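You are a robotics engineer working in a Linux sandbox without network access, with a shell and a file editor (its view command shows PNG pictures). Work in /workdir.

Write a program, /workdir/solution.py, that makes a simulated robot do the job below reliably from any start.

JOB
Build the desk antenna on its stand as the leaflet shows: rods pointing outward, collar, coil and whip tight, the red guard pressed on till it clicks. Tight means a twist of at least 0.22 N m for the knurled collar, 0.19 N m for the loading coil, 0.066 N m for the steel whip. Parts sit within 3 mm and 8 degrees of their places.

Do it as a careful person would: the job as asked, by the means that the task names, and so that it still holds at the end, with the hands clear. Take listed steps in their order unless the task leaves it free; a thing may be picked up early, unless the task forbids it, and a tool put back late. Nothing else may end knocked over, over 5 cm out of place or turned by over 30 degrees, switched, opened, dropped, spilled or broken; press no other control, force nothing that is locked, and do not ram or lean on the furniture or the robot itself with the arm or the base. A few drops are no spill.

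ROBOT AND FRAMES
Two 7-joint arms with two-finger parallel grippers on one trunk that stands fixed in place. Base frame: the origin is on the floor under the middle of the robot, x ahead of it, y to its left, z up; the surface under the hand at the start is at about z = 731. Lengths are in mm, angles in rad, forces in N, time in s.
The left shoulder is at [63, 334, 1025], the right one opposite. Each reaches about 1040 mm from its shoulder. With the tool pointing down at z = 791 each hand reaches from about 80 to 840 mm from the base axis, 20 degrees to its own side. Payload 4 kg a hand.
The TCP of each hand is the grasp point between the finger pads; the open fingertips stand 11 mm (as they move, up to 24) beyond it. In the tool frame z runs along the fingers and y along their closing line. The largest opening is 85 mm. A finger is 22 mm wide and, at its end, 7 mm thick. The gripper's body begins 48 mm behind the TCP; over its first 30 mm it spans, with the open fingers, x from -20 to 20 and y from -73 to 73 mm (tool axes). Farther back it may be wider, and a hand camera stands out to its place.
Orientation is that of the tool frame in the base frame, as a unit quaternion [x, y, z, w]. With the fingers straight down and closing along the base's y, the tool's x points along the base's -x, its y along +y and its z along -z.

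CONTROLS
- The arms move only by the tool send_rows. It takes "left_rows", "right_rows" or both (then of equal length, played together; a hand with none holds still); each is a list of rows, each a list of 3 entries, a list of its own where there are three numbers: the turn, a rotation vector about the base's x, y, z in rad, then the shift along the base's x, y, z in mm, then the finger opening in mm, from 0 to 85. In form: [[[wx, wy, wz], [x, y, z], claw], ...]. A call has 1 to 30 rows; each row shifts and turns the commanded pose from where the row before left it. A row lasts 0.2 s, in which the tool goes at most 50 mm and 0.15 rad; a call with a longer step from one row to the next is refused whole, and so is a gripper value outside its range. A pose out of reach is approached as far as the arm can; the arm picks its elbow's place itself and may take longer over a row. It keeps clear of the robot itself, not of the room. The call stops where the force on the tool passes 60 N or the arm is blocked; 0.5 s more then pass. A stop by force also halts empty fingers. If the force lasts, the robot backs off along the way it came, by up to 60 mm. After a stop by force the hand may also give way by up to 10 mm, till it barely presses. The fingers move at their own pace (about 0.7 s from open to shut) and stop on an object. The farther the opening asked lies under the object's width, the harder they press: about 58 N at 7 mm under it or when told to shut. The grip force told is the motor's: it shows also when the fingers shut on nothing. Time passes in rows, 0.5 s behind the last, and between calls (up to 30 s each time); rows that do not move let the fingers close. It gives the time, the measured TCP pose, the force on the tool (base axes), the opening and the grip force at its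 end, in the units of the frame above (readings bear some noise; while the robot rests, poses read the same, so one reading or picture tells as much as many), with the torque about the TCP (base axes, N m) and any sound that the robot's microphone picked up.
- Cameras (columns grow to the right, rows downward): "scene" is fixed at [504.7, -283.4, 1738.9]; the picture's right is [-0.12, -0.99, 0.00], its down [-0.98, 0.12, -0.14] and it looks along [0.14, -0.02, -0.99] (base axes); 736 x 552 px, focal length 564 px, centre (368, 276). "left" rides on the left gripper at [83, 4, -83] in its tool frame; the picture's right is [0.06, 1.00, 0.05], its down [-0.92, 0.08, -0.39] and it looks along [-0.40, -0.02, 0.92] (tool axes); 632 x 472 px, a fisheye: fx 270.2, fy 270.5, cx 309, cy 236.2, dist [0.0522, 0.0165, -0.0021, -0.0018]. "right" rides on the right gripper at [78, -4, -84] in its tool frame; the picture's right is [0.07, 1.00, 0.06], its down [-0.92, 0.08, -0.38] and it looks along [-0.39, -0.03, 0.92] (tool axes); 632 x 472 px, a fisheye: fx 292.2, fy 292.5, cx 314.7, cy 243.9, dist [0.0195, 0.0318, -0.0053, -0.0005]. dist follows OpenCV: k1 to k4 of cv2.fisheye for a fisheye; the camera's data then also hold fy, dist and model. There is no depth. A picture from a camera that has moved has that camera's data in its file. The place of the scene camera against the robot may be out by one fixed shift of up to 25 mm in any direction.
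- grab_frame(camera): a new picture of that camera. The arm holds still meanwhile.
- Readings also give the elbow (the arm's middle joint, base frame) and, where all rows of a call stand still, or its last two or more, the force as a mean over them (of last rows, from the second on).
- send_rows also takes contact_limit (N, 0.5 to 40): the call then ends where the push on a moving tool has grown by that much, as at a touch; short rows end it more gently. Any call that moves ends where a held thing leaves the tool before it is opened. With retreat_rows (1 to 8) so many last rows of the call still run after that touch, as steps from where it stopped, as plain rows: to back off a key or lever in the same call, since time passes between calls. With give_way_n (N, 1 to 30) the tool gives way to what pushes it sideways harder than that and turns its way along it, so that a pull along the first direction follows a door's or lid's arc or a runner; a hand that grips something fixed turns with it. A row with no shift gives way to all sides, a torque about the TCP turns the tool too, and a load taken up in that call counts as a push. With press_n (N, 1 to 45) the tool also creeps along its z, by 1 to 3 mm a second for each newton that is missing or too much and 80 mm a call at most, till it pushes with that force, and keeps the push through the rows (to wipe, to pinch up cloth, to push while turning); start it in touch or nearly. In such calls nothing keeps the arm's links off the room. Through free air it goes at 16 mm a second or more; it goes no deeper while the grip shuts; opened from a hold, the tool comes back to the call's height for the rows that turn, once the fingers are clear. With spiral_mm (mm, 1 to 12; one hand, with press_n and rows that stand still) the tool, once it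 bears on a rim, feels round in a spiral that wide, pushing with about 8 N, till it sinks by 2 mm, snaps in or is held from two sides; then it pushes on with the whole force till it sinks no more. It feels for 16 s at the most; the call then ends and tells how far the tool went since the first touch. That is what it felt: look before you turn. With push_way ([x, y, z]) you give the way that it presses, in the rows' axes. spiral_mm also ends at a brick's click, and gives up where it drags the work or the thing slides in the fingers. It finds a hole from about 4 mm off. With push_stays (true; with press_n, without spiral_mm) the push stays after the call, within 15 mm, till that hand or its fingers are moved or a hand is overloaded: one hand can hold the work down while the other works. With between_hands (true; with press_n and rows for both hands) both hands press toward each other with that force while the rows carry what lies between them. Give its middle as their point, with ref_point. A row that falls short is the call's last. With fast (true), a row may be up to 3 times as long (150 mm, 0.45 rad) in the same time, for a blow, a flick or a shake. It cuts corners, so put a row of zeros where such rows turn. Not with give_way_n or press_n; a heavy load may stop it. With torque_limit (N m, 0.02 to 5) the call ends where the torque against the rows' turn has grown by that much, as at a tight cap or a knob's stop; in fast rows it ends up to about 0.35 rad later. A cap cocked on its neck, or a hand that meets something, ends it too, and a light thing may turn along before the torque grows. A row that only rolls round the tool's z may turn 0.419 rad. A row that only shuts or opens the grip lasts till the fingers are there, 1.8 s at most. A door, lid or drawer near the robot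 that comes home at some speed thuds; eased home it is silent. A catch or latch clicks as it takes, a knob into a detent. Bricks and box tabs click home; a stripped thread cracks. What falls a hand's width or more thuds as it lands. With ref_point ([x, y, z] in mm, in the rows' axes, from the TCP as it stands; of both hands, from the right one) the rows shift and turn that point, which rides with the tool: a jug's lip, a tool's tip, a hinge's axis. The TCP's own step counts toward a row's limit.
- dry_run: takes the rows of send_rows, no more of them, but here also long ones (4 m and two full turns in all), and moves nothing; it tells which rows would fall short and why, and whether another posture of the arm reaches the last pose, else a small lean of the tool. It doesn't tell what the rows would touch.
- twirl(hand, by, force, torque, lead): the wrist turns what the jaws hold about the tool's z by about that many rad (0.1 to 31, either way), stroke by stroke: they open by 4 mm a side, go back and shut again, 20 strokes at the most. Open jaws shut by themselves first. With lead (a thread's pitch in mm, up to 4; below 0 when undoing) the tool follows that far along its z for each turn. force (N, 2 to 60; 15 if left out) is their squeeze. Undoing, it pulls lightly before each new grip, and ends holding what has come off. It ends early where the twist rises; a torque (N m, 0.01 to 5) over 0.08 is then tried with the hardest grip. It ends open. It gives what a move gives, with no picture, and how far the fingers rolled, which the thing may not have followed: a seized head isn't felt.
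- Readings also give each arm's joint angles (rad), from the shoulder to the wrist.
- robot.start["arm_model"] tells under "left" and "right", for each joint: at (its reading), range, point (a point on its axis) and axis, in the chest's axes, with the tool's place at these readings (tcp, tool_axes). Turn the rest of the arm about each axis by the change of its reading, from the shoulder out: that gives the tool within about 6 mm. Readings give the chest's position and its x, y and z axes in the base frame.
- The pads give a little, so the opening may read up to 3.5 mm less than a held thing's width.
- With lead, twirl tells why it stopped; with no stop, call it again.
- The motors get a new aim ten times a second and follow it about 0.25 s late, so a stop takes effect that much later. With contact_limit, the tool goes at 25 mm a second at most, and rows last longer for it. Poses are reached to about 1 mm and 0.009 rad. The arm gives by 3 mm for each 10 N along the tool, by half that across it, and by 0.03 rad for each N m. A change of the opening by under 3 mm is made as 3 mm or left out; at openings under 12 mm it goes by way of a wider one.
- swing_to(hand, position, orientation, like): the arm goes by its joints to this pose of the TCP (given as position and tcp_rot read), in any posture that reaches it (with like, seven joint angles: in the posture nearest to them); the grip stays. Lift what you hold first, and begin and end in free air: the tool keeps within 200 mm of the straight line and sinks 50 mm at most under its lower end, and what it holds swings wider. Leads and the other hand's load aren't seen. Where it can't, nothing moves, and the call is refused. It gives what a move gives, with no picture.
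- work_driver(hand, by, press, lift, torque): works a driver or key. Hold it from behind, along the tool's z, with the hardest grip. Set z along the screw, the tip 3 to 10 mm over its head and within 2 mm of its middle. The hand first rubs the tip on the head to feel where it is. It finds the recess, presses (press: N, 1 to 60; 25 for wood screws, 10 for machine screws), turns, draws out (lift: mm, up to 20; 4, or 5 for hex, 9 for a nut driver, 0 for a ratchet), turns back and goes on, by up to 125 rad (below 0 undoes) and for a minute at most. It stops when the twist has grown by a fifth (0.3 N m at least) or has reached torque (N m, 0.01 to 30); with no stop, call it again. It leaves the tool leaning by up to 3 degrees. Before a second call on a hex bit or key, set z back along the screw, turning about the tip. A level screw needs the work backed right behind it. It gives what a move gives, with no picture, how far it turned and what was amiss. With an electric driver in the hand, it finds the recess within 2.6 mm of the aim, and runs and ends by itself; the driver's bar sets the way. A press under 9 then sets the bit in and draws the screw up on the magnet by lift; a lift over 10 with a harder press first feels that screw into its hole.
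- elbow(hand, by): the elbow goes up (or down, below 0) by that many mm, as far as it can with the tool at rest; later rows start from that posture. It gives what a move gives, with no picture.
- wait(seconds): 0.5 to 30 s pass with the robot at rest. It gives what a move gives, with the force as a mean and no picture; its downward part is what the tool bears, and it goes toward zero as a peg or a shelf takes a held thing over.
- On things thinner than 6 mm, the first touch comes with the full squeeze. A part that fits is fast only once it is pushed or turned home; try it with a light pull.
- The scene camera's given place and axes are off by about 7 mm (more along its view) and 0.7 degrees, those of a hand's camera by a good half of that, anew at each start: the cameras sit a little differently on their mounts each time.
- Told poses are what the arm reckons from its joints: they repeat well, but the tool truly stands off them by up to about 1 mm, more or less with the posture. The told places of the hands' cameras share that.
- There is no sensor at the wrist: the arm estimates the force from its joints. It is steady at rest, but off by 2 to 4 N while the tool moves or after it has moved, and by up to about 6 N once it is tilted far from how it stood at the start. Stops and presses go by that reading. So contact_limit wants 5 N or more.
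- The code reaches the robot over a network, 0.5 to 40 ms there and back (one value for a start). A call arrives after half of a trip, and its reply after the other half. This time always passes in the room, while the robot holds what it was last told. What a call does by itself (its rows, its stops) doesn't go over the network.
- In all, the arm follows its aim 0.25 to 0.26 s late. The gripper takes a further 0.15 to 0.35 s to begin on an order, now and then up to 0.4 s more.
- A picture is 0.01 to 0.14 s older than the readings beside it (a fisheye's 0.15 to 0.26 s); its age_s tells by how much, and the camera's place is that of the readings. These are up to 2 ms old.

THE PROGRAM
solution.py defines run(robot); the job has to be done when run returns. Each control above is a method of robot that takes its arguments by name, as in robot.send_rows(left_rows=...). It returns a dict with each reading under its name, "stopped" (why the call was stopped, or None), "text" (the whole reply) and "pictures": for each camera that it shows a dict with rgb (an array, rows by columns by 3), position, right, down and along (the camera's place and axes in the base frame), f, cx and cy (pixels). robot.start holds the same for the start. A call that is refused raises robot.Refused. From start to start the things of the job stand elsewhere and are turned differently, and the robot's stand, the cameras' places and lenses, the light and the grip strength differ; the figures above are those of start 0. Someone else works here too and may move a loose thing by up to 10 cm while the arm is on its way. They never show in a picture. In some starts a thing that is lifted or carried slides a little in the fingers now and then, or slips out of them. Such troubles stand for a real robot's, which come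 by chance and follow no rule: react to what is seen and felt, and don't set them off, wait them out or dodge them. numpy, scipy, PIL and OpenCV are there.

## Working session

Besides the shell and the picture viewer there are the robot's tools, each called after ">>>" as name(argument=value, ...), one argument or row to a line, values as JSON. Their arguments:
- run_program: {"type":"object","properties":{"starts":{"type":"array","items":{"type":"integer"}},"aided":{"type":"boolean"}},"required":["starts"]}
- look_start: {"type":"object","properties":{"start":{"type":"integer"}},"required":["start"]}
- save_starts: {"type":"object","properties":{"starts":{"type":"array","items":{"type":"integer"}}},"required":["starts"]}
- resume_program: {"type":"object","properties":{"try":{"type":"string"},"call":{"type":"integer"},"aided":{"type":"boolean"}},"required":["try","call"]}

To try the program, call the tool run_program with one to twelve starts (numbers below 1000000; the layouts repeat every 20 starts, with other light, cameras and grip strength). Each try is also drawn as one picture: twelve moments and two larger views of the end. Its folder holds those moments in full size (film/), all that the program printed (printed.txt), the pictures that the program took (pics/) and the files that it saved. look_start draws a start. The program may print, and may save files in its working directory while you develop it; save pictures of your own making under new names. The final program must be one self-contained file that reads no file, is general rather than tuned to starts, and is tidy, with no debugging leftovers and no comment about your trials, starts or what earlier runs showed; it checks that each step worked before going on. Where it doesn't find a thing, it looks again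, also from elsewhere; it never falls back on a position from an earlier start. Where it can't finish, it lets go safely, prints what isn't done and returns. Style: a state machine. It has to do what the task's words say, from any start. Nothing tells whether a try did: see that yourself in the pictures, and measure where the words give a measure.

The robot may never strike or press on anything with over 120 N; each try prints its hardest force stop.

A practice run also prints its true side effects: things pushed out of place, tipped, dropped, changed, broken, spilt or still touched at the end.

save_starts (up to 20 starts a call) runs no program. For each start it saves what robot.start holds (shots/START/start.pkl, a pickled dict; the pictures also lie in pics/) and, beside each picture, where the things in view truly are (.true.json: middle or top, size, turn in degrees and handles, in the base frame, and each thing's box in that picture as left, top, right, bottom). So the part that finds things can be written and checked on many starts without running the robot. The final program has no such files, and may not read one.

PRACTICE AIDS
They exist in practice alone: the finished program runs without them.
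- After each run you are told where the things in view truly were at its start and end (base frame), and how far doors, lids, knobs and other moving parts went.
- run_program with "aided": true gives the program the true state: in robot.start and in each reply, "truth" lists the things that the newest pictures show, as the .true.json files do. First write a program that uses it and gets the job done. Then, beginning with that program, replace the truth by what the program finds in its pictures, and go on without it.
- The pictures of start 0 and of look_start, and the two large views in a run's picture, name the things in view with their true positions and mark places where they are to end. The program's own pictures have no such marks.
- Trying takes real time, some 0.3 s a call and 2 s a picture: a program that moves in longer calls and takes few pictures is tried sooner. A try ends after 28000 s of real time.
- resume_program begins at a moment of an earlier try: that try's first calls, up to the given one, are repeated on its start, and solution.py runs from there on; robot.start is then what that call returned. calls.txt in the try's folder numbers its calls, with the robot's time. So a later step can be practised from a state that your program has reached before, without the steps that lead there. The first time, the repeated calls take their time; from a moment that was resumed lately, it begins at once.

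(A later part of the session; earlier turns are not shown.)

View /workdir/runs/042_start188/film.png

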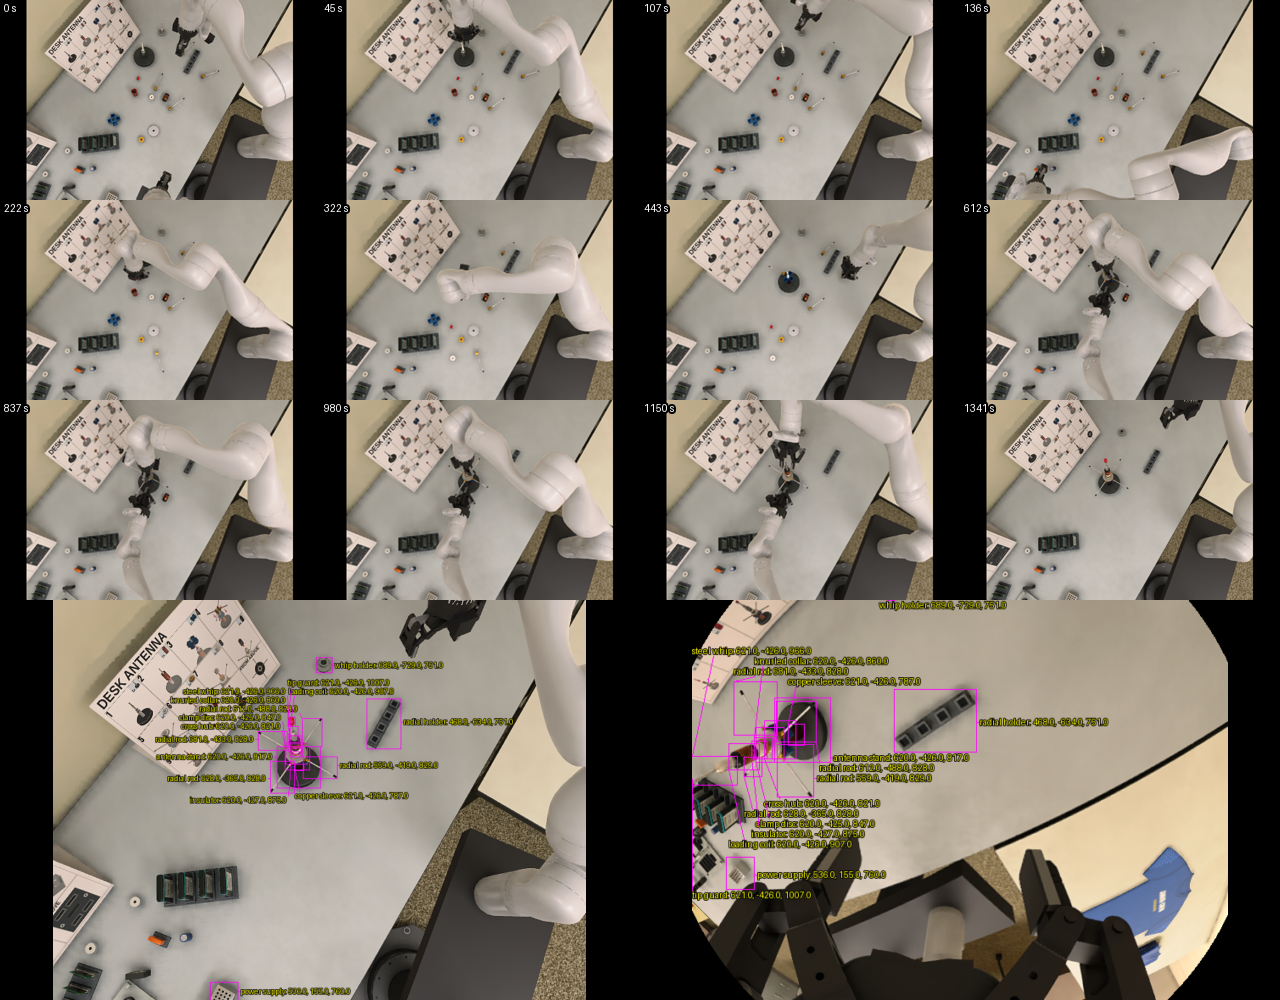

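```bash
cd /workdir && sed -n 140,470p src/i_job.py
```

```text
        costs = strain(tools) + [25 * angle_between(-tool.R @ ray, side) ** 2 - 4 * -tool.R[2, 2]
                                 + 8 * length(tool(camera) - point) / distance
                                 + 0.5 * length(tool.R - self.arm.tool.R) for tool in tools]
        order = np.argsort(costs)[:400]
        gaps = self.room.obstacles().clearance([tools[i] for i in order], (25, OPEN), airborne=True)
        costs = costs[order] + excess(gaps, 29, 10)
        for i in np.argsort(costs)[:24:8]:
            if np.isfinite(costs[i]):
                with contextlib.suppress(NoWay):
                    self.travel(tools[order[i]], SHUT if self.hold else OPEN)
                    return self.arm.look()
        raise NoWay('no free place to look from')

    def look_round(self, point, distance, slant, ways):
        """Pictures of a point from some ways round it, in degrees from its far side."""
        for way in ways:
            with contextlib.suppress(NoWay):
                yield self.look_at(point, distance, unit(EZ + slant * level(bearing(point - SHOULDER) + way * DEG)))

    def nominal(self, height):
        return self.bench.table + height * self.scale

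    # ------------------------------------------------------------ getting to know the bench

    def survey(self):
        self.helper.leave()
        for back in (0, 60):
            for x, y, lean in SURVEY:
                self.travel(Pose(np.array([x - back, y + back, 1000.0]), hand(0, -lean * DEG * EY)), OPEN)
                self.views.append(self.arm.look())
            found = find_stand(self.views)
            if found:
                self.stand = found
                self.room.things = [found]
                return State.CALIBRATE
        raise CannotFinish('the stand was not found')

    def calibrate(self):
        """Looks at the stand with the hand spun and leant, which shows how the camera is mounted."""
        outward = bearing(self.stand.pose.p - SHOULDER)
        above = self.stand.pose.p + (162 * self.scale + 50) * EZ - 20 * level(outward)
        for spin, lean, way in ((-110, 0, 0), (-90, 27, 180), (-30, 0, 0), (0, 30, -90), (50, 0, 0), (90, 27, 0), (150, 0, 0)):
            axes = [hand(outward + spin * DEG, share * lean * DEG * level(outward + way * DEG)) for share in (1, 0.6, -1, 0)]
            tools = [within_reach(Pose(above - 120 * R[:, 2] * [1, 1, 0], R), 690) for R in axes]
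            with contextlib.suppress(NoWay):
                self.travel(tools[np.isfinite(strain(tools)).argmax()])
                self.views.append(self.arm.look())
        calibrate(self.bench, [self.stand], self.views, (12, 9, 6, 4, 3))
        square_up(self.stand, self.views)
        if match(self.stand, self.views) < SEEN:
            raise CannotFinish('the camera could not be calibrated on the stand')
        return State.FIND

    def vacant(self, points):
        """Which points lie on the bench and not on a known thing."""
        free = within_bench(points[:, 0], points[:, 1])
        for thing in self.room.things:
            free &= np.linalg.norm((points - middle_of(thing, self.bench))[:, :2], axis=1) > thing.kind.size + 3
        return free

    def find(self):
        wanted = [HUB, SLEEVE, COLLAR, ROD, ROD, ROD, ROD, COIL, GUARD, FULL_HOLDER, DISC, INSULATOR]
        views, self.room.things = self.views, [self.stand]
        for again in (False, True):
            if again and wanted:
                self.room.carve(self.views)
                views = list(self.sweep(np.array([550, -400, self.bench.table]), 650))
            for kind in dict.fromkeys(wanted):
                ups = rests(kind) if again else [EX] if kind in (COIL, GUARD) else [EZ]
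                found = detect(kind, views, ups, self.vacant, 3 + wanted.count(kind))
                kit = np.mean([thing.pose.p for thing in self.room.things], 0)
                found = [(score - length(thing.pose.p - kit) ** 2 / 1e6 * (kind is INSULATOR), thing)
                         for score, thing in found if score > SEEN + 0.08 * (kind.colour == 'pale')]
                for _, thing in sorted(found, key=lambda pair: -pair[0])[:wanted.count(kind)]:
                    wanted.remove(kind)
                    self.room.things.append(thing)
        self.unsure = [thing for thing in self.room.things if thing.kind in (COIL, GUARD)]
        calibrate(self.bench, [thing for thing in self.room.things if thing not in self.unsure], self.views, (4, 3, 2, 1.5))
        square_up(self.stand, self.views)
        for holder in [thing for thing in self.room.things if thing.kind is FULL_HOLDER]:
            holder.kind = HOLDER
            self.room.things.append(Thing(WHIP, holder.pose.shifted(WHIP_IN_HOLDER.p * self.scale)))
        self.loose = [thing for thing in self.room.things if thing.kind in GRIPS]
        self.at_first = [copy.copy(thing) for thing in self.loose]
        self.room.carve(self.views)
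        if length((self.stand.pose.p - LEFT_SHOULDER)[:2]) > Helper.REACH:
            self.slide = self.room.best_slide(self.stand, self.loose)
        return State.CHOOSE

    def sweep(self, around, radius):
        """Pictures of the bench within some distance of a point, the nearest first."""
        points = [np.array([x, y, self.bench.table]) for x in (380, 580, 780) for y in range(-900, 200, 200)]
        points = [point for point in points if length(point - around) < radius]
        while points:
            around = points.pop(int(np.argmin([length(point - around) for point in points])))
            with contextlib.suppress(NoWay):
                yield self.look_at(around, 260)

    def tell_ends(self, thing):
        """A close look shows which end of a lying part is its top."""
        self.part = thing
        view = self.look_at(middle_of(thing, self.bench), 135)
        views = [view.without(self.in_front(thing, view))]
        orient(thing, views, ON_TABLE)
        if match(thing, views) < SEEN:
            raise Trouble(f'the {thing.kind.name} is no longer where it was')
        self.unsure.remove(thing)

    # ------------------------------------------------------------ choosing the next move

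    def sockets(self, hub):
        return [hub * Pose((socket + 4 * EZ) * self.scale, turn(bearing(socket) * EZ)) for socket in SOCKETS]

    def seats(self, step):
        """The poses in which a part is in its place."""
        if step.kind is ROD:
            return [pose for pose in self.sockets(self.mounted[1].pose)
                    if all(length(pose.p - rod.pose.p) > 10 for rod in self.mounted[2:])]
        count = step.kind.folds or 24
        return [self.stand.pose * Pose(step.seat * self.scale * EZ, turn(2 * math.pi * i / count * EZ)) for i in range(count)]

    def seat_like(self, pose):
        return min(self.seats(self.step), key=lambda seat: length(seat.R - pose.R))

    def rise(self, step):
        """How far the hand goes straight up from a mounted part."""
        return self.scale * max(step.ledges[0] - step.seat, step.kind.shape.high[2] - max(GRIPS[step.kind][0].floor, 0)) + 12

    def roofed(self, thing):
        """Whether a part lies where the mounted rods may be over it or over the hand that takes it."""
        return (len(self.mounted) > 1 and length(thing.pose.p - self.stand.pose.p) < 200
                and self.room.surface(thing)[:, 2].max() < self.nominal(78))

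    def plan_mounting(self, thing):
        return best_plan(thing, self.roofed(thing), self.seats(self.step), self.rise(self.step), True,
                         self.room.obstacles(thing), self.scale, self.shunned)

    def places(self, thing, up, count=5):
        """Poses of a part in some roomy places, with its side 'up' on top."""
        poses = [resting(thing.kind, up, yaw * DEG, self.bench) for yaw in range(0, 360, 15)]
        return [pose.shifted(spot - pose.R @ thing.kind.shape.middle * [1, 1, 0])
                for spot in self.room.free_spots(thing, self.stand.pose.p + self.slide, count) for pose in poses]

    def plan_putting(self, thing, targets, obstacles):
        """A plan to put a part down. A rod that is hard to reach may be taken with the hand leaning sideways."""
        for roll in (0, -20, 20)[:3 if thing.kind is ROD else 1] if targets else ():
            tipped = Pose(abs(roll) / 10 * thing.pose.R[2]).turned(turn(roll * DEG * EX), 15 * EZ)
            plan = best_plan(thing, self.roofed(thing), targets, HOVER, False, obstacles, self.scale, self.shunned, tipped)
            if plan:
                return replace(plan, cost=plan.cost + 0.2 * abs(roll))
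        return None

    def plan_moving(self, thing, also=()):
        """A plan to stand a part upright in a roomy place, or else to lay it there so that the next move gets it further."""
        obstacles, sides = self.room.obstacles(thing, also=also), [EZ, EX, max(rests(thing.kind), key=thing.pose.R[2].dot)]
        for moves, up in enumerate(sides):
            plan = self.plan_putting(thing, self.places(thing, up), obstacles)
            if plan and moves and thing.kind is self.step.kind:
                lying, further = self.places(thing, up, 2)[::2], self.places(thing, sides[moves - 1])
                sequels = [self.plan_putting(Thing(thing.kind, pose), further, obstacles) for pose in lying]
                least = min([np.inf, *(sequel.cost for sequel in sequels if sequel)])
                handy = [pose for pose, sequel in zip(lying, sequels) if sequel and sequel.cost < least + 6]
                plan = self.plan_putting(thing, handy, obstacles) or plan
            if plan or up @ thing.pose.R[2] > 0.9:
                return plan and replace(plan, cost=plan.cost + 3 * moves)
        return None

    def on_foot(self, thing):
        return (length((middle_of(thing, self.bench) - self.stand.pose.p)[:2]) < 60 * self.scale
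                and self.room.surface(thing)[:, 2].min() > self.nominal(8))

    def in_the_way(self):
        """The loose parts that the stand would run into on its slide."""
        track = cKDTree((self.stand.pose.p + np.linspace(0.2 * self.slide, self.slide, 20))[:, :2])
        return [thing for thing in self.loose if self.slide.any() and not self.on_foot(thing)
                and track.query(self.room.surface(thing)[:, :2])[0].min() < 60 * self.scale + 4]

    def hemmed_in(self):
        """The loose parts that would be hard to get at once the hub and its rods are on."""
        hub = self.seats(STEPS[1])[0]
        antenna = [Thing(HUB, hub), *(Thing(ROD, pose) for pose in self.sockets(hub))]
        for thing in self.loose:
            near = length(middle_of(thing, self.bench) - self.stand.pose.p) < 230
            if near and thing not in self.put_aside and thing.kind not in (SLEEVE, HUB):
                now, then = self.plan_moving(thing), self.plan_moving(thing, antenna)
                if now and (not then or then.cost > now.cost + 3):
                    yield thing

    def candidates(self, wanted):
        """Groups of parts of which one should be taken next, the most pressing first."""
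        yield from ([thing] for thing in itertools.chain(self.in_the_way(), () if self.mounted else self.hemmed_in()))
        yield wanted
        for thing in sorted(self.loose, key=lambda thing: length(thing.pose.p - wanted[0].pose.p)):
            if thing not in wanted + self.put_aside and length(thing.pose.p - wanted[0].pose.p) < 150:
                yield [thing]

    def choose(self):
        self.send_helper_aside()
        if len(self.mounted) == len(STEPS):
            return State.WITHDRAW
        while self.unsure:
            self.tell_ends(self.unsure[0])
        if self.slide.any() and not self.in_the_way():
            return State.SHIFT_STAND
        kind = self.step.kind
        if kind is DISC and self.doubtful:
            self.part = self.doubtful.pop()
            self.mounted.remove(self.part)
            self.loose.append(self.part)
            return State.CHECK
        wanted = [thing for thing in self.loose if thing.kind is kind]
        if not wanted:
            self.part = Thing(kind, Pose(np.array([550, -400, self.bench.table])))
            return State.SEARCH
        for group in self.candidates(wanted):
            options = []
            for thing in group:
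                plan = self.plan_mounting(thing) if thing.kind is kind else None
                options += [(plan.cost, True, thing, plan)] if plan else []
            for thing in group if min([np.inf, *(option[0] for option in options)]) > 10 else ():
                plan = self.plan_moving(thing)
                options += [(plan.cost + 9 + 20 * self.put_aside.count(thing), False, thing, plan)] if plan else []
            if options:
                _, self.mounting, self.part, self.plan = min(options, key=lambda option: option[0])
                return State.PICK
        if length(wanted[0].pose.p - self.stand.pose.p) < 200:
            movable = [thing for thing in self.mounted + self.loose if thing is not wanted[0] or self.on_foot(thing)]
            self.slide = self.room.best_slide(self.stand, movable)
        self.part = None if self.slide.any() else wanted[0]
        raise Trouble(f'no way to take hold of the {kind.name}')

    # ------------------------------------------------------------ taking and putting

    def held_pose(self):
        return self.arm.tool * self.hold.inverse()

    def in_front(self, thing, view):
        """The known things that are nearer to the camera than this one."""
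        def distance(other):
            return length(middle_of(other, self.bench) - view.camera.p)
        return [other for other in self.room.things if other.kind not in (STAND, HOLDER) and distance(other) < distance(thing)]

    def shift_stand(self):
        """Slides the stand by its post, or by the collar once that is on. The pads push it, so that it does not tip."""
        arm, antenna, slide = self.arm, [self.stand, *self.mounted], self.slide
        self.part, self.slide = None, np.zeros(3)
        kinds, foot = [thing.kind for thing in antenna], self.stand.pose.p
        floor, width = self.nominal(122 if DISC in kinds else 108), (29.5 if COLLAR in kinds else 9.5) * self.scale
        rise = self.nominal(232 if WHIP in kinds else 203 if COIL in kinds else 162) - floor + 15
        options = np.array(list(itertools.product((-90, 90), (0, -20, 20), (0, -20, 20, -36, 36, -44, 44)))) * DEG
        axes = [hand(bearing(slide) + side + off, lean * level(bearing(slide) + off)) for side, off, lean in options]
        tools = [deepest_hold(np.array([*foot[:2], floor + 11]), width, R, [(EZ, floor)])[0] for R in axes]
        costs = (column_costs(tools, rise, width + 20, self.room.obstacles()) + strain([tool.shifted(slide) for tool in tools])
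                 + abs(options) @ [0, 15, 3])
        if length(slide) < 10 or not np.isfinite(costs.min()):
            return State.CHOOSE
        self.travel(tools[costs.argmin()].shifted(rise * EZ), width + 20)
        if self.locate_stand(arm.look()):
            try:
                arm.follow(straight(arm.tool, tools[costs.argmin()].shifted(self.stand.pose.p - foot), 5), contact_limit=8)
                arm.take(width)
                taken = arm.tool.p
                arm.shift(slide, 5, contact_limit=20)
                for thing in [*antenna, *filter(self.on_foot, self.loose)]:
                    thing.pose = thing.pose.shifted((arm.tool.p - taken) * [1, 1, 0])
            finally:
                arm.grip(width + 20)
                arm.rise(rise)
        if not self.locate_stand(arm.look()):
            self.seek_stand()
        return State.CHOOSE

    def pick(self):
        arm, part, plan = self.arm, self.part, self.plan
        self.shunned.append(plan.hold)
        self.travel((part.pose * plan.tipped * plan.hold).shifted(HOVER * plan.away), plan.opening)
        view = arm.look()
        view = view.without(self.in_front(part, view))
        if view.agreement(part, share=0.35) is not None:
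            seen = fit(Thing(part.kind, part.pose), [view], ON_TABLE, (5, 3, 2, 1.5))
            faint = part.kind is WHIP or self.failed is State.PICK
            if match(seen, [view], 0.2) < (0.35 if faint else 0.7) * SEEN or length(seen.pose.p - part.pose.p) > 4:
                self.shunned.pop()
                raise Trouble(f'the {part.kind.name} is no longer where it was')
            part.pose = seen.pose
        grasp = part.pose * plan.tipped * plan.hold
        arm.settle(grasp.shifted(HOVER * plan.away), 1.0)
        for _ in range(2):
            if not arm.follow(straight(arm.tool, grasp, 5), contact_limit=8):
                break
        if length(grasp.p - arm.tool.p) > 3:
            raise Trouble('the hand met something on its way down')
        arm.settle(grasp, 0.5)
        arm.take(plan.width)
        self.hold = centred((part.pose * plan.tipped).inverse() * arm.tool, plan.hold)
        self.note_hold(arm.look())
        self.shunned.pop()
        if self.mounting and self.over_seat():
            return State.INSERT
        self.lift()
        if part.kind is WHIP and self.holder_hangs():
            raise Trouble('the holder hangs on the whip')
        return State.CARRY if self.mounting else State.SET_DOWN

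    def holder_hangs(self):
        """Whether the whip has lifted its holder along. It may only look so from right over the holder's place."""
        lifted = self.arm.tool
        beside = max((lifted.shifted(side * lifted.R[:, 1]) for side in (-40, 40)),
                     key=lambda tool: length(tool.p - self.stand.pose.p))
        for following in (within_reach(beside), lifted):
            view, whip = self.arm.look(), Thing(WHIP, self.held_pose())
            holders = [Thing(HOLDER, whip.pose * Pose(-WHIP_IN_HOLDER.p * self.scale - sag * EZ)) for sag in (0, 2, 4, 6)]
            if max(match(holder, [view.without([whip])], 0.1) for holder in holders) < (0.6 + 0.2 * self.troubles) * SEEN:
                return False
            self.travel(following)
        self.arm.settle(lifted, 0.6)
        return True

    def over_seat(self):
        """Whether the part has come to lie right on its way into its place."""
        part = self.part.pose
        self.target = self.seat_like(part)
        return length((self.target.p - part.p)[:2]) < 3 and length(self.target.R - part.R) < 0.2

    def lift(self):
        """Lifts the part: only a little where rods may be over it, and gently off the post or the hub."""
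        part = self.held_pose()
        if length((part.p - self.stand.pose.p)[:2]) > (35 if part.p[2] > self.nominal(60) else 10):
            self.arm.shift(HOVER / (1 + self.roofed(self.part)) * self.plan.away, 12)
            return
        goal = self.arm.tool.shifted(max(self.nominal(self.step.ledges[0]) + 12 - part.p[2], 5) * EZ)
```

```bash
cd /workdir && sed -n 470,960p src/i_job.py
```

```text
        goal = self.arm.tool.shifted(max(self.nominal(self.step.ledges[0]) + 12 - part.p[2], 5) * EZ)
        if all(self.arm.follow(straight(self.arm.tool, goal, 5), contact_limit=9) for _ in range(2)):
            raise Trouble('the part does not come off the stand')

    def note_hold(self, view):
        """Notes how the part looks in the hand right after it was taken."""
        across = unit(np.cross(view.tool.R[:, 1], view.tool(20 * EZ) - view.camera.p))
        seen = fit(Thing(self.part.kind, self.held_pose()), [view], np.array([[*across, 0, 0, 0]]), FINE)
        self.looks_held = view.tool.inverse() * seen.pose

    def update_hold(self, view):
        """Follows a part that has plainly slid down or tilted between the pads."""
        tool, kind = view.tool, self.part.kind
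        if kind in (ROD, WHIP):         # these show too few edges
            return
        closing, pads, was = tool.R[:, 1], tool((fingertip(view.opening) - 8) * EZ), tool * self.looks_held
        down = unit(np.cross(closing, np.cross(closing, EZ)))
        freedoms = np.array([[*down, 0, 0, 0], [0, 0, 0, *closing]])

        def merit(thing):
            return match(thing, [view], 0.1)

        options = [Thing(kind, was.shifted(slide * down).turned(turn(tilt * DEG * closing), pads))
                   for slide in range(0, 13, 2) for tilt in range(-8, 9, 4)]
        best = max((fit(one, [view], freedoms, FINE, pads) for one in sorted(options, key=merit)[-4:]), key=merit)
        change = best.pose * was.inverse()
        if (change(pads) - pads) @ down > 2.2 and merit(best) > 1.25 * merit(Thing(kind, was)) + 0.05:
            self.hold = (change * self.held_pose()).inverse() * tool
            self.looks_held = tool.inverse() * best.pose

    def lower(self, goal, ledges):
        """Goes straight down till the part touches something, slowly where a touch is to be expected."""
        path, drop = [self.arm.tool], self.arm.tool.p[2] - self.held_pose().p[2]
        while path[-1].p[2] - drop > goal - 2.5:
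            foot = path[-1].p[2] - drop
            path.append(path[-1].shifted(-EZ * (1.2 if any(-6 < foot - z < 7 for z in (*ledges, goal)) else 5)))
        if len(path) > 1:
            self.arm.follow(path[1:], contact_limit=7)
        return self.held_pose().p[2] - goal

    def let_go(self, spare, rise):
        self.part.pose, self.hold = self.held_pose(), None
        self.arm.grip(max(self.arm.asked, self.plan.width + spare))
        self.arm.rise(rise)

    def best_place(self, targets, rise):
        options = placings(self.hold, targets, rise, self.plan.width + 8, self.room.obstacles(self.part))
        options = options or placings(self.plan.hold, targets, rise, self.plan.width + 8, self.room.obstacles(self.part))
        if not options:
            raise Trouble('no room to put the part')
        return options[0][1]

    def set_down(self):
        target = self.best_place(self.plan.targets, HOVER)
        self.travel((target * self.hold).shifted(30 * EZ))
        self.update_hold(self.arm.look())
        self.arm.settle((target * self.hold).shifted(22 * EZ), 0.6)
        if self.lower(target.p[2], [target.p[2] + 5]) > 2:
            self.lower(target.p[2], ())
        self.let_go(16, HOVER)
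        self.part.pose = target.shifted((self.part.pose.p - target.p) * [1, 1, 0])
        self.put_aside.append(self.part)
        self.doubtful = self.mounted[2:6]
        if self.put_aside.count(self.part) > TRIES:
            raise CannotFinish(f'no good hold on the {self.part.kind.name}')
        return State.SEARCH if self.failed is State.INSERT else State.CHOOSE     # it may have been the wrong way round

    # ------------------------------------------------------------ mounting

    def locate_stand(self, view):
        """Brings the stand and what is on it to where a picture shows them. Tells whether it does."""
        things = [self.stand, *self.mounted]
        held = [Thing(self.part.kind, self.held_pose() if self.hold else self.part.pose)] if self.part else []
        sights = [[view.without(things[i + 1:] + held)] for i in range(len(things))]
        before = [thing.pose for thing in things]
        if sum(thing.kind is ROD for thing in things) == len(SOCKETS):
            align_rods(things, sights)
        fit_together(things, sights, ON_TABLE[:2 + (len(things) > 2)], (5, 3, 2, 1.5), self.stand.pose.p)
        seen = max(match(thing, views, 0.05) for thing, views in zip(things, sights))
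        if seen < 0.6 * SEEN or length(self.stand.pose.p - before[0].p) > 8:
            for thing, pose in zip(things, before):
                thing.pose = pose
            return False
        return True

    def seek_stand(self):
        """Looks for the stand from farther off, when it is not where it was."""
        things, was = [self.stand, *self.mounted], self.stand.pose.p
        self.arm.rise(60)
        held = [Thing(self.part.kind, self.hold.inverse())] if self.hold else []
        views = [view.without([Thing(thing.kind, view.tool * thing.pose) for thing in held])
                 for view in self.look_round(was, 430, 0.3, (110, -110))] or [self.arm.look()]
        for score, found in detect(STAND, views, [EZ], lambda points: np.linalg.norm(points - was, axis=1) < 160)[:1]:
            if score > 0.7 * SEEN:
                options = [[Thing(thing.kind, thing.pose.turned(turn(yaw * DEG * EZ), was).shifted(found.pose.p - was))
                            for thing in things] for yaw in range(0, 360, 3)]
                best = max(options, key=lambda option: sum(match(thing, views) for thing in option[2:7] or option[:1]))
                for thing, seen in zip(things, best):
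                    thing.pose = seen.pose
                return
        raise Trouble('the stand is no longer where it was')

    def stroke(self, tool, axis, rise):
        """From which angle to which the hand can swing easily about the post."""
        angles = np.arange(-18, 19) * 10 * DEG
        tools = [tool.turned(turn(angle * EZ), axis) for angle in angles]
        costs = column_costs(tools, rise, self.plan.width + CLEAR, self.obstacles(self.part))
        costs += [100 * (abs(spin_of(other) - spin_of(tool) - angle) > 1) for other, angle in zip(tools, angles)]
        first = last = 18
        while last - first < 23:
            below, above = (costs[i] if 0 <= i < len(costs) else np.inf for i in (first - 1, last + 1))
            if min(below, above) > min(costs[18], 5) + 3 and last - first >= 4:
                break
            first, last = (first - 1, last) if below < above else (first, last + 1)
        return angles[last], angles[first]

    def carry(self):
        arm, step = self.arm, self.step
        target = self.best_place(self.seats(step), self.rise(step))
        back = self.stroke(target * self.hold, target.p, self.rise(step))[0] if step.pitch else 0.0

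        def hover():
            return (target.turned(turn(back * EZ), target.p) * self.hold).shifted(((step.ledges[0] - step.seat) * self.scale + 10) * EZ)

        for again in (False, True):
            self.travel(hover())
            view = arm.look()
            self.update_hold(view)
            if self.locate_stand(view) or again:
                break
            self.seek_stand()
            target = self.best_place(self.seats(step), self.rise(step))
        self.target = target = self.seat_like(target)
        arm.settle(hover())
        return State.INSERT

    def insert(self):
        """Lowers the part, and feels for the way where it catches. It may have slid some way down in the fingers."""
        arm, step = self.arm, self.step
        ledges = [self.nominal(height) for height in (*step.ledges, step.seat + 4)]
        last, stuck = np.inf, 0
        while stuck < 4:
            above = self.lower(self.target.p[2], ledges)
            caught = above > last - 1.5
            if caught:
                self.update_hold(arm.look())
                above = self.held_pose().p[2] - self.target.p[2]
            if above < -4 and step.kind is GUARD:
                raise Trouble('the guard went down beside the whip')
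            if above < max(step.travel * self.scale + 0.8, 2.0) + step.slip * (caught and (stuck or not step.travel) > 0):
                self.above = np.clip(above, 0, step.turns * step.pitch + 1)
                return State.STEADY if step.pitch else State.RELEASE
            if caught:
                stuck += 1
                if step.kind is HUB and stuck % 2:
                    self.wiggle(4 * stuck * DEG)
                else:
                    arm.stay(3, press_n=9, spiral_mm=2 + stuck, push_way=[0, 0, -1])
            last = above
        raise Trouble('the part does not go down into its place')

    def wiggle(self, angle):
        """Turns the part to and fro under a light push till it sinks."""
        height = self.held_pose().p[2]
        for by in (angle, -angle, -angle, angle):
            tool, part = self.arm.tool, self.held_pose()
            self.arm.follow([tool.turned(turn(by * i / 6 * EZ), part.p) for i in range(1, 7)], press_n=6, push_way=[0, 0, -1])
            if self.held_pose().p[2] < height - 2:
                return

    def swing(self, angle, drop=0.0, **options):
        """Turns the hand about the post, and reads the torque."""
        arm, count = self.arm, math.ceil(abs(angle) / 0.14 + 1e-6)
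        arm.follow([arm.tool.turned(turn(angle * t * EZ), self.target.p).shifted(-drop * t * EZ)
                    for t in np.arange(1, count + 1) / count], **options)
        return arm.moment(self.target.p)

    def loosen_grip(self):
        self.arm.grip(self.plan.width + CLEAR)
        self.gauge.idle.append(self.arm.moment(self.target.p))

    def stroke_angle(self):
        middle = sum(self.arc) / 2
        return middle + wrap(bearing((self.held_pose().R @ self.target.R.T)[:, 0]) - middle)

    def follow_stand(self):
        """Looks where the stand is now. Tells by how much it was turned along with the part."""
        before = self.stand.pose.R
        self.locate_stand(self.arm.look())
        self.target = Pose(self.seat_like(self.target).p, self.target.R)
        return turn_vector(before @ self.stand.pose.R.T)[2]

    def centre_hand(self):
        tool = (self.target * self.hold).turned(turn(self.stroke_angle() * EZ), self.target.p)
        self.arm.settle(tool.shifted(self.above * EZ), 0.6)

    def steady(self):
        """The left hand holds the stand down."""
        self.follow_stand()
        self.helper.hold(self.stand)
        self.follow_stand()
        self.arc = self.stroke(self.target * self.hold, self.target.p, 0)
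        self.turns, self.gauge = 0.0, Gauge()
        return State.SCREW

    def screw(self):
        """One stroke with a light grip. A thick part, on which the pads do not slip easily, ends its thread in short steps."""
        arm, step, gauge = self.arm, self.step, self.gauge
        begin, end = self.arc
        if self.turns > step.turns + SPARE_TURNS:
            raise Trouble('the part does not get tight')
        if self.turns:
            self.helper.press()
            gauge.idle.append(self.swing(begin - self.stroke_angle(), rest=2))
            if self.follow_stand() > DRAGGED:
                return State.TIGHTEN
            self.centre_hand()
        arm.squeeze(self.plan.width, 30)
        gauge.loaded, left, resists = [], self.stroke_angle() - end, False
        while left > 0.03 and not resists:
            free = left if step.kind is WHIP else 2 * math.pi * (step.turns - 1.3 - self.turns)
            first, angle = self.stroke_angle(), min(max(free, 0.14), left)
            drop = min(self.above, step.pitch * angle / (2 * math.pi))
            gauge.loaded.append(self.swing(-angle, drop, torque_limit=0.65))
            turned = first - self.stroke_angle()
            resists = turned < angle - 0.15 or len(gauge.idle) > 3 and gauge.proves(0)
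            left, self.above = left - angle, self.above - drop * turned / angle
            self.turns += max(turned, 0.1) / (2 * math.pi)
        self.loosen_grip()
        return State.TIGHTEN if resists or self.turns > step.turns else State.SCREW

    def tighten(self):
        """Short strokes with the hardest grip, till the twist is surely enough.

        That is so where the readings prove it, where it drags the stand from under the left hand,
        or where the pads have slipped for long at a high enough mean reading.
        """
        tight, gauge, angle = self.step.tight, self.gauge, 0.1 if self.helper.holding else 0.03
        gauge.loaded, dragged, done = [], 0.0, False
        self.swing(np.clip(self.stroke_angle(), self.arc[1], max(self.arc[1], self.arc[0] - 7 * angle)) - self.stroke_angle())
        while self.turns < self.step.turns + SPARE_TURNS:
            gauge.idle += [self.swing(angle) for _ in range(7)]
            self.follow_stand()
            self.centre_hand()
            self.arm.grip(SHUT)
            for _ in range(7):
                if not done:
                    gauge.loaded.append(self.swing(-angle))
                    self.turns += angle / (2 * math.pi)
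                    dragged += self.follow_stand() if gauge.twist(1)[0] > 0.2 else 0.0
                    done = gauge.proves(tight + self.step.reserve) or self.helper.holding and dragged > DRAGGED
            self.loosen_grip()
            twist, error = gauge.twist(len(gauge.loaded))
            if done or len(gauge.loaded) > 20 and error < 0.3 * tight < twist - 0.5 * tight:
                print('{}: twisted with {:.2f} +- {:.2f} N m'.format(self.step.kind.name, *gauge.surest()))
                self.swing(-self.stroke_angle())
                self.centre_hand()
                return State.RELEASE
            if twist < 0.5 * tight:
                break
        return State.SCREW

    def release(self):
        if self.hold:
            self.let_go(8 if self.step.kind is ROD else 14, self.rise(self.step))
        self.part.pose = self.target
        self.send_helper_aside()
        return State.CHECK

    @property
    def unclicked(self):
        return self.step.kind is GUARD and not any(sound in self.arm.heard for sound in ('click', 'snap'))

    def press(self):
        """Pushes on the guard with the shut fingertips, harder and harder, till it clicks.

        They bear flat on it, or with their low edge on its middle where the hand has to lean.
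        The guard jams if it tilts, so they are kept from drifting aside.
        """
        arm, top = self.arm, self.part.pose(GUARD.shape.high[2] * self.scale * EZ)
        outward = bearing(top - SHOULDER)
        aim = top + 8 * EZ + min(self.troubles, 1.2) * level(outward + 2.4 * self.troubles)
        leans = np.array([0, 2, *range(5, 27, 3)]) * DEG
        axes = [hand(outward, lean * level(outward - 90 * DEG)) for lean in leans]
        tools = [Pose(aim - R @ [-10.5 * (lean > 3 * DEG), 0, fingertip(SHUT)], R) for R, lean in zip(axes, leans)]
        over = tools[np.argmin(strain(tools) + 100 * leans ** 2 + 5 * (leans > 3 * DEG))]
        self.travel(over.shifted(8 * EZ))
        arm.settle(over, 0.5)
        way, touch = -5 * EZ, over.p

        def aside():
            drift = (arm.tool.p - touch) * [1, 1, 0]
            return arm.give() - unit(drift) * min(2.5 * length(drift), 3)

        try:
            arm.shift(way, 2)
            while self.unclicked and arm.force[2] < 22 and arm.tool.p[2] > over.p[2] - 16:
                touch = arm.tool.p if arm.force[2] < 7 else touch
                way = way + aside() - 2.5 * EZ
                arm.follow([arm.tool.shifted(aside() - 2.5 * EZ)], rest=2)
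            for push in (26, 30, 34, 38, 42, *[45] * 6):
                if self.unclicked and arm.force[2] > 15:
                    arm.follow([arm.tool.shifted(aside())], rest=5, press_n=push, push_way=unit(way).tolist())
        finally:
            arm.lift_off()
            arm.rise(25)
            arm.grip(OPEN)
        if self.unclicked:
            raise Trouble('the guard does not click')
        return State.CHECK

    def in_place(self, view):
        """Whether a picture shows the part on its seat, rather than over it or not at all."""
        part = self.part
        self.locate_stand(view)
        seat = self.seat_like(part.pose)
        yaws, droops = (np.arange(-5, 6), (0, 2, 4)) if part.kind is ROD else (np.arange(-4, 5, 2) * (part.kind is HUB), (0,))

        def best(heights):
            options = [Thing(part.kind, seat * Pose(height * EZ, turn(DEG * np.array([0, droop, yaw]))))
                       for height, droop, yaw in itertools.product(heights, droops, set(yaws))]
            return max(((match(thing, [view], 0.3), thing) for thing in options), key=lambda pair: pair[0])

        score, seen = best(range(-1, 3 + 3 * self.unclicked))
        if score < max(0.6 * SEEN, 0.7 * best(range(4, 16, 2))[0]):
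            return False
        part.pose = Pose(seat.p, turn(bearing(fit(seen, [view], SPINNING, FINE, seat.p).pose.R[:, 0]) * EZ))
        return True

    def check(self):
        part, middle = self.part, middle_of(self.part, self.bench)
        at_hand = [self.arm.look()] if length(self.arm.tool.p - middle) < 200 else []
        views = itertools.chain(at_hand, self.look_round(middle, 220, 0.6, (110, -110, 180)))
        if not any(map(self.in_place, views)):
            raise Trouble('the part does not show in its place')
        if self.unclicked:
            return State.PRESS
        self.loose.remove(part)
        self.mounted.append(part)
        self.part, self.failed, self.shunned, self.arm.heard = None, None, [], ''
        if len(self.mounted) > self.furthest:
            print(f'{part.kind.name}: in place')
            self.furthest, self.troubles = len(self.mounted), 0
        return State.CHOOSE

    # ------------------------------------------------------------ when something went wrong

    def recover(self):
        """Tries again with the part if it is still in the hand, or else frees the hand to look for it."""
        arm, part, self.doubtful = self.arm, self.part, self.mounted[2:6]
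        with contextlib.suppress(NoWay):
            self.helper.leave()
        if self.failed is State.PRESS:
            return State.CHECK
        if self.failed is State.RELEASE:
            return State.RELEASE
        if self.failed in (State.STEADY, State.SCREW, State.TIGHTEN):
            self.let_go(CLEAR, self.rise(self.step))
            part.pose = self.target.shifted(self.above * EZ)
            return State.CHOOSE
        if self.hold and arm.width > 2:
            if self.failed is State.CARRY and self.troubles % 2:
                return State.CARRY
            if self.failed in (State.CARRY, State.INSERT, State.SET_DOWN) and self.plan.targets != [part.pose]:
                self.plan = replace(self.plan, targets=[part.pose])
                self.shunned.append(self.plan.hold)
                if self.failed is State.INSERT:
                    self.lift()
                return State.SET_DOWN
            if arm.asked == SHUT:
                self.lower(part.pose.p[2], ())
        if self.hold:
            part.pose, self.hold = self.held_pose(), None
        if self.failed not in (State.CHOOSE, State.SEARCH):
            arm.grip(max(arm.asked, self.plan.opening))
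            arm.rise(self.rise(self.step) if part.pose.p[2] > self.nominal(60) else HOVER)
        return State.SEARCH

    def search(self):
        """Looks for the part in hand: round where it was last, then farther and farther off."""
        part, kind = self.part, self.part.kind
        self.send_helper_aside()
        if length((part.pose.p - self.stand.pose.p)[:2]) < 35:
            if not any(map(self.locate_stand, self.look_round(self.stand.pose(100 * EZ), 320, 0.3, (110, -110)))):
                self.seek_stand()
        for group in (self.loose, self.unsure, self.room.things):
            if part in group:
                group.remove(part)
        seated = Thing(kind, self.seats(self.step)[0])
        self.room.suspected = [seated] if kind is self.step.kind else []
        views, tried = [], []
        for view in self.search_views(np.array([*middle_of(part, self.bench)[:2], self.bench.table]), seated):
            views = [view, *views[:3]]
            found = [(score - 0.1, thing) for score, thing in [(match(part, views), copy.copy(part)), *self.on_post(kind, views)]]
            for score, thing in found + detect_anywhere(kind, views, self.room.things)[:4] if views[1:] else ():
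                middle = middle_of(thing, self.bench)
                if score > 0.8 * SEEN and all(length(middle - other) > 15 for other in tried) and not self.look_alike(thing):
                    tried.append(middle)
                    if self.examine(thing):
                        part.pose, self.room.suspected = thing.pose, []
                        self.loose.append(part)
                        self.room.things.append(part)
                        return State.CHOOSE
        raise CannotFinish(f'the {kind.name} was not found')

    def search_views(self, place, seated):
        """Pictures round a place, of the part's seat, of the stand's foot under the hub, and of the whole bench."""
        foot = self.stand.pose.p
        by_stand = length(place - foot) < 100
        yield from self.look_round(middle_of(seated, self.bench), 200, 0.6, (110, -110) * by_stand)
        yield from self.look_round(place, 270 + 150 * by_stand, 0.45, (90, 180, -90))
        yield from self.look_round(foot + 30 * EZ, 260, 0.75, range(0, 360, 60) if self.mounted[1:] else ())
        yield from self.sweep(place, 1200)

    def on_post(self, kind, views):
        """The best match of the part on its way into its place, where it may have fallen or caught."""
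        step = self.step
        options = [Thing(kind, seat.shifted(height * EZ)) for seat in self.seats(step)[:4 if kind.folds else 1]
                   for height in np.arange(0, (step.ledges[0] - step.seat) * self.scale + 1, 1.5) if kind is step.kind]
        return sorted(((match(thing, views), thing) for thing in options), key=lambda pair: -pair[0])[:1]

    def look_alike(self, thing):
        """Whether the first pictures show the same there, while the real part lay elsewhere."""
        middle = middle_of(thing, self.bench)
        return (any(part.kind is thing.kind for part in self.at_first)
                and all(length(middle - middle_of(part, self.bench)) > 35 for part in self.at_first)
                and length((middle - self.stand.pose.p)[:2]) > 85
                and match(thing, nearest_views(self.views, middle, 3)) > 0.6 * SEEN)

    def examine(self, thing):
        """Close pictures from three sides show how a part lies. Tells whether it is really there."""
        middle = middle_of(thing, self.bench)
        others = list(self.room.things)
        self.room.things.append(thing)
        try:
            views = [*self.look_round(middle, 160, 0.6, (110, -110)), *self.look_round(middle, 160, 0, (0,))]
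            views = [view.without(self.in_front(thing, view)) for view in views]
        finally:
            self.room.things = others
        if len(views) < 2:
            return False
        score = settle_pose(thing, views)
        for other_score, other in self.on_post(thing.kind, views):
            if length((other.pose.p - thing.pose.p)[:2]) < 8 and other_score > 0.75 * score:
                thing.pose = other.pose
        if length(thing.pose.p - self.part.pose.p) < 4:      # less is asked where the part was expected
            return score > 0.8 * SEEN
        return score > SEEN * {INSULATOR: 1.75, WHIP: 1.35}.get(thing.kind, 1.2) and not self.look_alike(thing)

    def withdraw(self):
        away = self.stand.pose.p + 300 * level(bearing(SHOULDER - self.stand.pose.p) + 60 * DEG)
        self.travel(within_reach(Pose(np.array([max(away[0], 380), away[1], self.bench.table + 330]),
                                      hand(bearing(away - SHOULDER)))), OPEN)
        return State.DONE


def run(robot):
    builder = Builder(robot)
    try:
        builder.run()
        print('The antenna is built.')
    except FAILURES as reason:
        builder.give_up()
        print(f'Stopped: {reason}. Not done:', ', '.join(step.kind.name for step in STEPS[len(builder.mounted):]))
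```

```bash
cd /workdir && cmp solution.py final_037.py && ls runs/042_start197 && wc -l runs/042_start197/calls.txt && sed -n 770,1113p runs/042_start197/calls.txt | cut -c1-110 | awk 'NR%4==1' | head -90; cat crop.py
```

```text
calls.txt
film
film.png
pics
printed.txt
solution.py
1113 runs/042_start197/calls.txt
770 1212.8 s dry_run
774 1223.4 s send_rows
778 1229.3 s send_rows
782 1235.6 s send_rows
786 1240.8 s send_rows
790 1251.3 s send_rows
794 1256.2 s grab_frame
798 1269.5 s send_rows
802 1274.4 s send_rows
806 1280.8 s grab_frame
810 1288.1 s send_rows
814 1296.9 s send_rows
818 1304.0 s send_rows
822 1309.9 s send_rows
826 1316.1 s send_rows
830 1324.4 s send_rows
834 1327.5 s send_rows
838 1336.5 s send_rows
842 1342.7 s send_rows
846 1348.5 s send_rows
850 1355.3 s send_rows
854 1361.8 s send_rows
858 1369.4 s grab_frame
862 1377.0 s send_rows
866 1382.3 s send_rows
870 1392.0 s send_rows
874 1399.3 s send_rows
878 1404.6 s send_rows
882 1413.3 s send_rows
886 1419.3 s send_rows
890 1425.1 s send_rows
894 1431.7 s send_rows
898 1437.2 s send_rows
902 1445.6 s send_rows
906 1451.9 s send_rows
910 1455.3 s send_rows
914 1458.1 s send_rows
918 1462.1 s send_rows
922 1465.0 s send_rows
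926 1468.3 s send_rows
930 1471.3 s send_rows
934 1474.9 s send_rows
938 1477.9 s grab_frame
942 1481.8 s send_rows
946 1486.1 s send_rows
950 1489.1 s send_rows
954 1492.5 s send_rows
958 1496.2 s send_rows
962 1499.1 s send_rows
966 1503.0 s send_rows
970 1506.1 s send_rows
974 1508.4 s grab_frame
978 1512.8 s send_rows
982 1515.8 s send_rows
986 1519.1 s send_rows
990 1522.8 s send_rows
994 1526.0 s send_rows
998 1529.5 s send_rows
1002 1532.7 s send_rows
1006 1537.6 s send_rows
1010 1541.2 s send_rows
1014 1545.1 s send_rows
1018 1548.8 s send_rows
1022 1552.1 s send_rows
1026 1555.4 s send_rows
1030 1559.0 s send_rows
1034 1562.3 s send_rows
1038 1565.8 s send_rows
1042 1568.6 s send_rows
1046 1572.2 s send_rows
1050 1576.6 s send_rows
1054 1579.6 s send_rows
1058 1587.4 s send_rows
1062 1596.9 s send_rows
1066 1604.3 s send_rows
1070 1612.3 s send_rows
1074 1615.0 s send_rows
1078 1622.3 s send_rows
1082 1627.8 s send_rows
1086 1630.7 s send_rows
1090 1633.9 s send_rows
1094 1638.4 s send_rows
1098 1643.4 s send_rows
1102 1650.3 s send_rows
1106 1653.3 s send_rows
1110 1657.6 s send_rows
# crop.py run from to x y z half [size] : crops of the program's pictures about a point
from dev import *
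import json
run,a,b=sys.argv[1],int(sys.argv[2]),int(sys.argv[3]); P=np.array(list(map(float,sys.argv[4:7]))); half=float(sys.argv[7]); size=int(sys.argv[8]) if sys.argv[8:] else 200
def jview(f,bench=None):
    p=json.load(open(f[:-4]+'.json')); p['rgb']=cv2.imread(f)[...,::-1]
    return View(p,Pose(np.array([0,0,5000.])),85,bench or Bench())
if __name__=='__main__':
    ims=[]
    for f in sorted(glob.glob(f'runs/{run}/pics/*_right.png'),key=lambda f:int(f.split('/')[-1].split('_')[0])):
        n=int(f.split('/')[-1].split('_')[0])
        if a<=n<=b:
            v=jview(f); c=v.project(P)
            if length(c-v.centre)<290 and 20<c[1]<450 and length(v.camera.p-P)<400:
                im=overlay(v,[],P,half,size); cv2.putText(im,str(n),(3,14),0,0.5,(255,255,0),1); ims.append(im)
    print(len(ims)); sheet('v/o.png',ims,1400//size)
```

```bash
cd /workdir && grep -n "^GRIPS" -B22 -A16 solution.py; grep -n "def best_slide" -A26 solution.py; grep -n "REACH =" solution.py
```

```text
1375-        under, beyond, self.way_back = self.way_back[:count], self.way_back[count:], []
1376-        if length(arm.tool.p - self.ASIDE.p) < 30:
1377-            return
1378-        obstacles = self.room.obstacles().met_by(arm, arm_surface(self.other_arm))
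1379-        apart = [length(pose.p - arm.tool.p) for pose in under]
1380-        if min(apart, default=np.inf) < 40:
1381-            arm.lift_off()
1382-            arm.follow(under[np.argmin(apart):] + beyond * int(obstacles.clearance(beyond, SHUT).min() > 5))
1383-        move(arm, self.ASIDE, SHUT, obstacles)
1384-
1385-# ---------------------------------------------------------------- choosing a hold
1386-
1387-@dataclass(frozen=True, eq=False)
1388-class Grip:
1389-    """A place on a part that the pads can take, at the nominal size."""
1390-    centre: tuple
1391-    width: float
1392-    floor: float = 0.0      # the pads stay above this height on the part while it is mounted
1393-    leans: tuple = ()       # least and most angle in degrees of the fingers to its axis for mounting
1394-    axes: tuple = ()        # the lines on which the fingers can close; any, if the part is round
1395-
1396-
1397:GRIPS = {
1398-    SLEEVE: [Grip((0, 0, 41), 31, 20, (30, 45)), Grip((0, 0, 11), 31), Grip((6, 0, 26), 52, axes=(EZ,))],
1399-    HUB: [Grip((0, 0, 11), 64, 1.5, (25, 45), (EX, EY)), Grip((4, 0, 5), 64, axes=(EY,))],
1400-    ROD: [Grip((4.5, 0, 22), 14, 15.7, (0, 35), (EY,)), Grip((0, 0, 15), 14, axes=(EY,)), Grip((4, 0, 4), 14, axes=(EY,)),
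1401-          Grip((4, 4, 13), 26, axes=(EZ,)), Grip((4, -4, 13), 26, axes=(EZ,)),
1402-          Grip((35, 0, 21), 3.2, axes=(EY, EZ)), Grip((70, 0, 21), 3.2, axes=(EY, EZ))],
1403-    DISC: [Grip((0, 0, 6), 54, 1, (0, 30)), Grip((0, 0, 3), 54)],
1404-    COLLAR: [Grip((0, 0, 9), 29.5, 2, (0, 0)), Grip((0, 0, 10.5), 29.5), Grip((0, 0, 6.5), 29.5),
1405-             Grip((5, 0, 7), 14, axes=(EZ,))],
1406-    INSULATOR: [Grip((0, 0, 12), 24, 2.5, (0, 35)), Grip((0, 0, 14), 24), Grip((6, 0, 9), 18, axes=(EZ,))],
1407-    COIL: [Grip((0, 0, 24), 25.7, 6, (0, 20)), Grip((0, 0, 35), 25.7), Grip((0, 0, 8), 25.7), Grip((0, 0, 25.5), 51, axes=(EZ,))],
1408-    WHIP: [Grip((0, 0, 25), 16, 8, (30, 35)), Grip((0, 0, 8), 16), Grip((0, 0, 50), 4.6), Grip((0, 0, 80), 4.6)],
1409-    GUARD: [Grip((0, 0, 9), 14, -20, (0, 90)), Grip((0, 0, 4), 14), Grip((0, 0, 9), 18, axes=(EZ,))],
1410-}
1411-HOVER = 45.0                # how high the hand waits over a part, and how high it lifts it
1412-STEEPEST = 66 * DEG         # the most that the hand leans at the table
1413-
1214:    def best_slide(self, stand, movable):
1215-        """A straight slide of the stand to a roomy place that both hands reach; only movable things may be in its way."""
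1216-        foot, scale, others = stand.pose.p, self.bench.scale, self.obstacles(stand, *movable).tree.data
1217-        room = self.distance_to(others) - 60 * scale
1218-        cells = [(foot[:2] + share * (self.grid - foot[:2]) - self.grid[0, 0]) / self.CELL for share in np.linspace(0.2, 1, 12)]
1219-        narrowest = np.min([sample(room, at[..., ::-1]) for at in cells], 0)
1220-        left, right, far = (np.linalg.norm(self.grid - p[:2], axis=2) for p in (LEFT_SHOULDER, SHOULDER, foot))
1221-        cost = (excess(narrowest, 20, 4) + excess(room, 120, 65) + excess(left, 940, 1025) + excess(right, 420, 330)
1222-                + excess(right, 640, 700) + far / 50 + 3 * (far > 42))
1223-        best = self.grid[np.unravel_index(cost.argmin(), cost.shape)]
1224-        return np.array([*(best - foot[:2]), 0]) * np.isfinite(cost.min())
1225-
1226-
1227-def routes(start, spin, goal, step):
1228-    """Ways from one tool pose to another, the lowest first: up, across, and down. The hand turns on top, or all along."""
1229-    turns = np.array([[spin, *lean_of(start)], [spin_of(goal), *lean_of(goal)]])
1230-    span = max(712.0, *(length(pose.p - WRIST_TO_TCP * pose.R[:, 2] - SHOULDER) + 0.01 for pose in (start, goal)))
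1231-    across = length((goal.p - start.p)[:2])
1232-    climb = goal.p[2] - start.p[2]
1233-    options = [(rise, 0, short) for rise in (0, 30, 70) for short in (130, 210) if rise < climb and short < across]
1234-    options += [(max(climb, 0) + rise, max(-climb, 0) + rise, across) for rise in (0, 25, 55, 90, 130, 180, 240, 310)]
1235-    for all_along, (first, last, short) in itertools.product((False, True), options):
1236-        turning_point = goal.p + (start.p - goal.p) * short / (across + 1e-9)
1237-        corners = np.array([start.p, start.p + first * EZ, [*turning_point[:2], start.p[2] + first],
1238-                            [*turning_point[:2], goal.p[2] + last], goal.p + last * EZ, goal.p])
1239-        legs = np.linalg.norm(np.diff(corners, axis=0), axis=1)
1240-        shares = np.cumsum([0, all_along * legs[0], legs[1], legs[2], legs[3] + 1, all_along * legs[4]])
1321:    REACH = 1005            # how far from its shoulder the stand may be
```

```bash
cd /workdir && python3 crop.py 042_start197 760 1113 665 -344 945 130 280
```

```text
33
```

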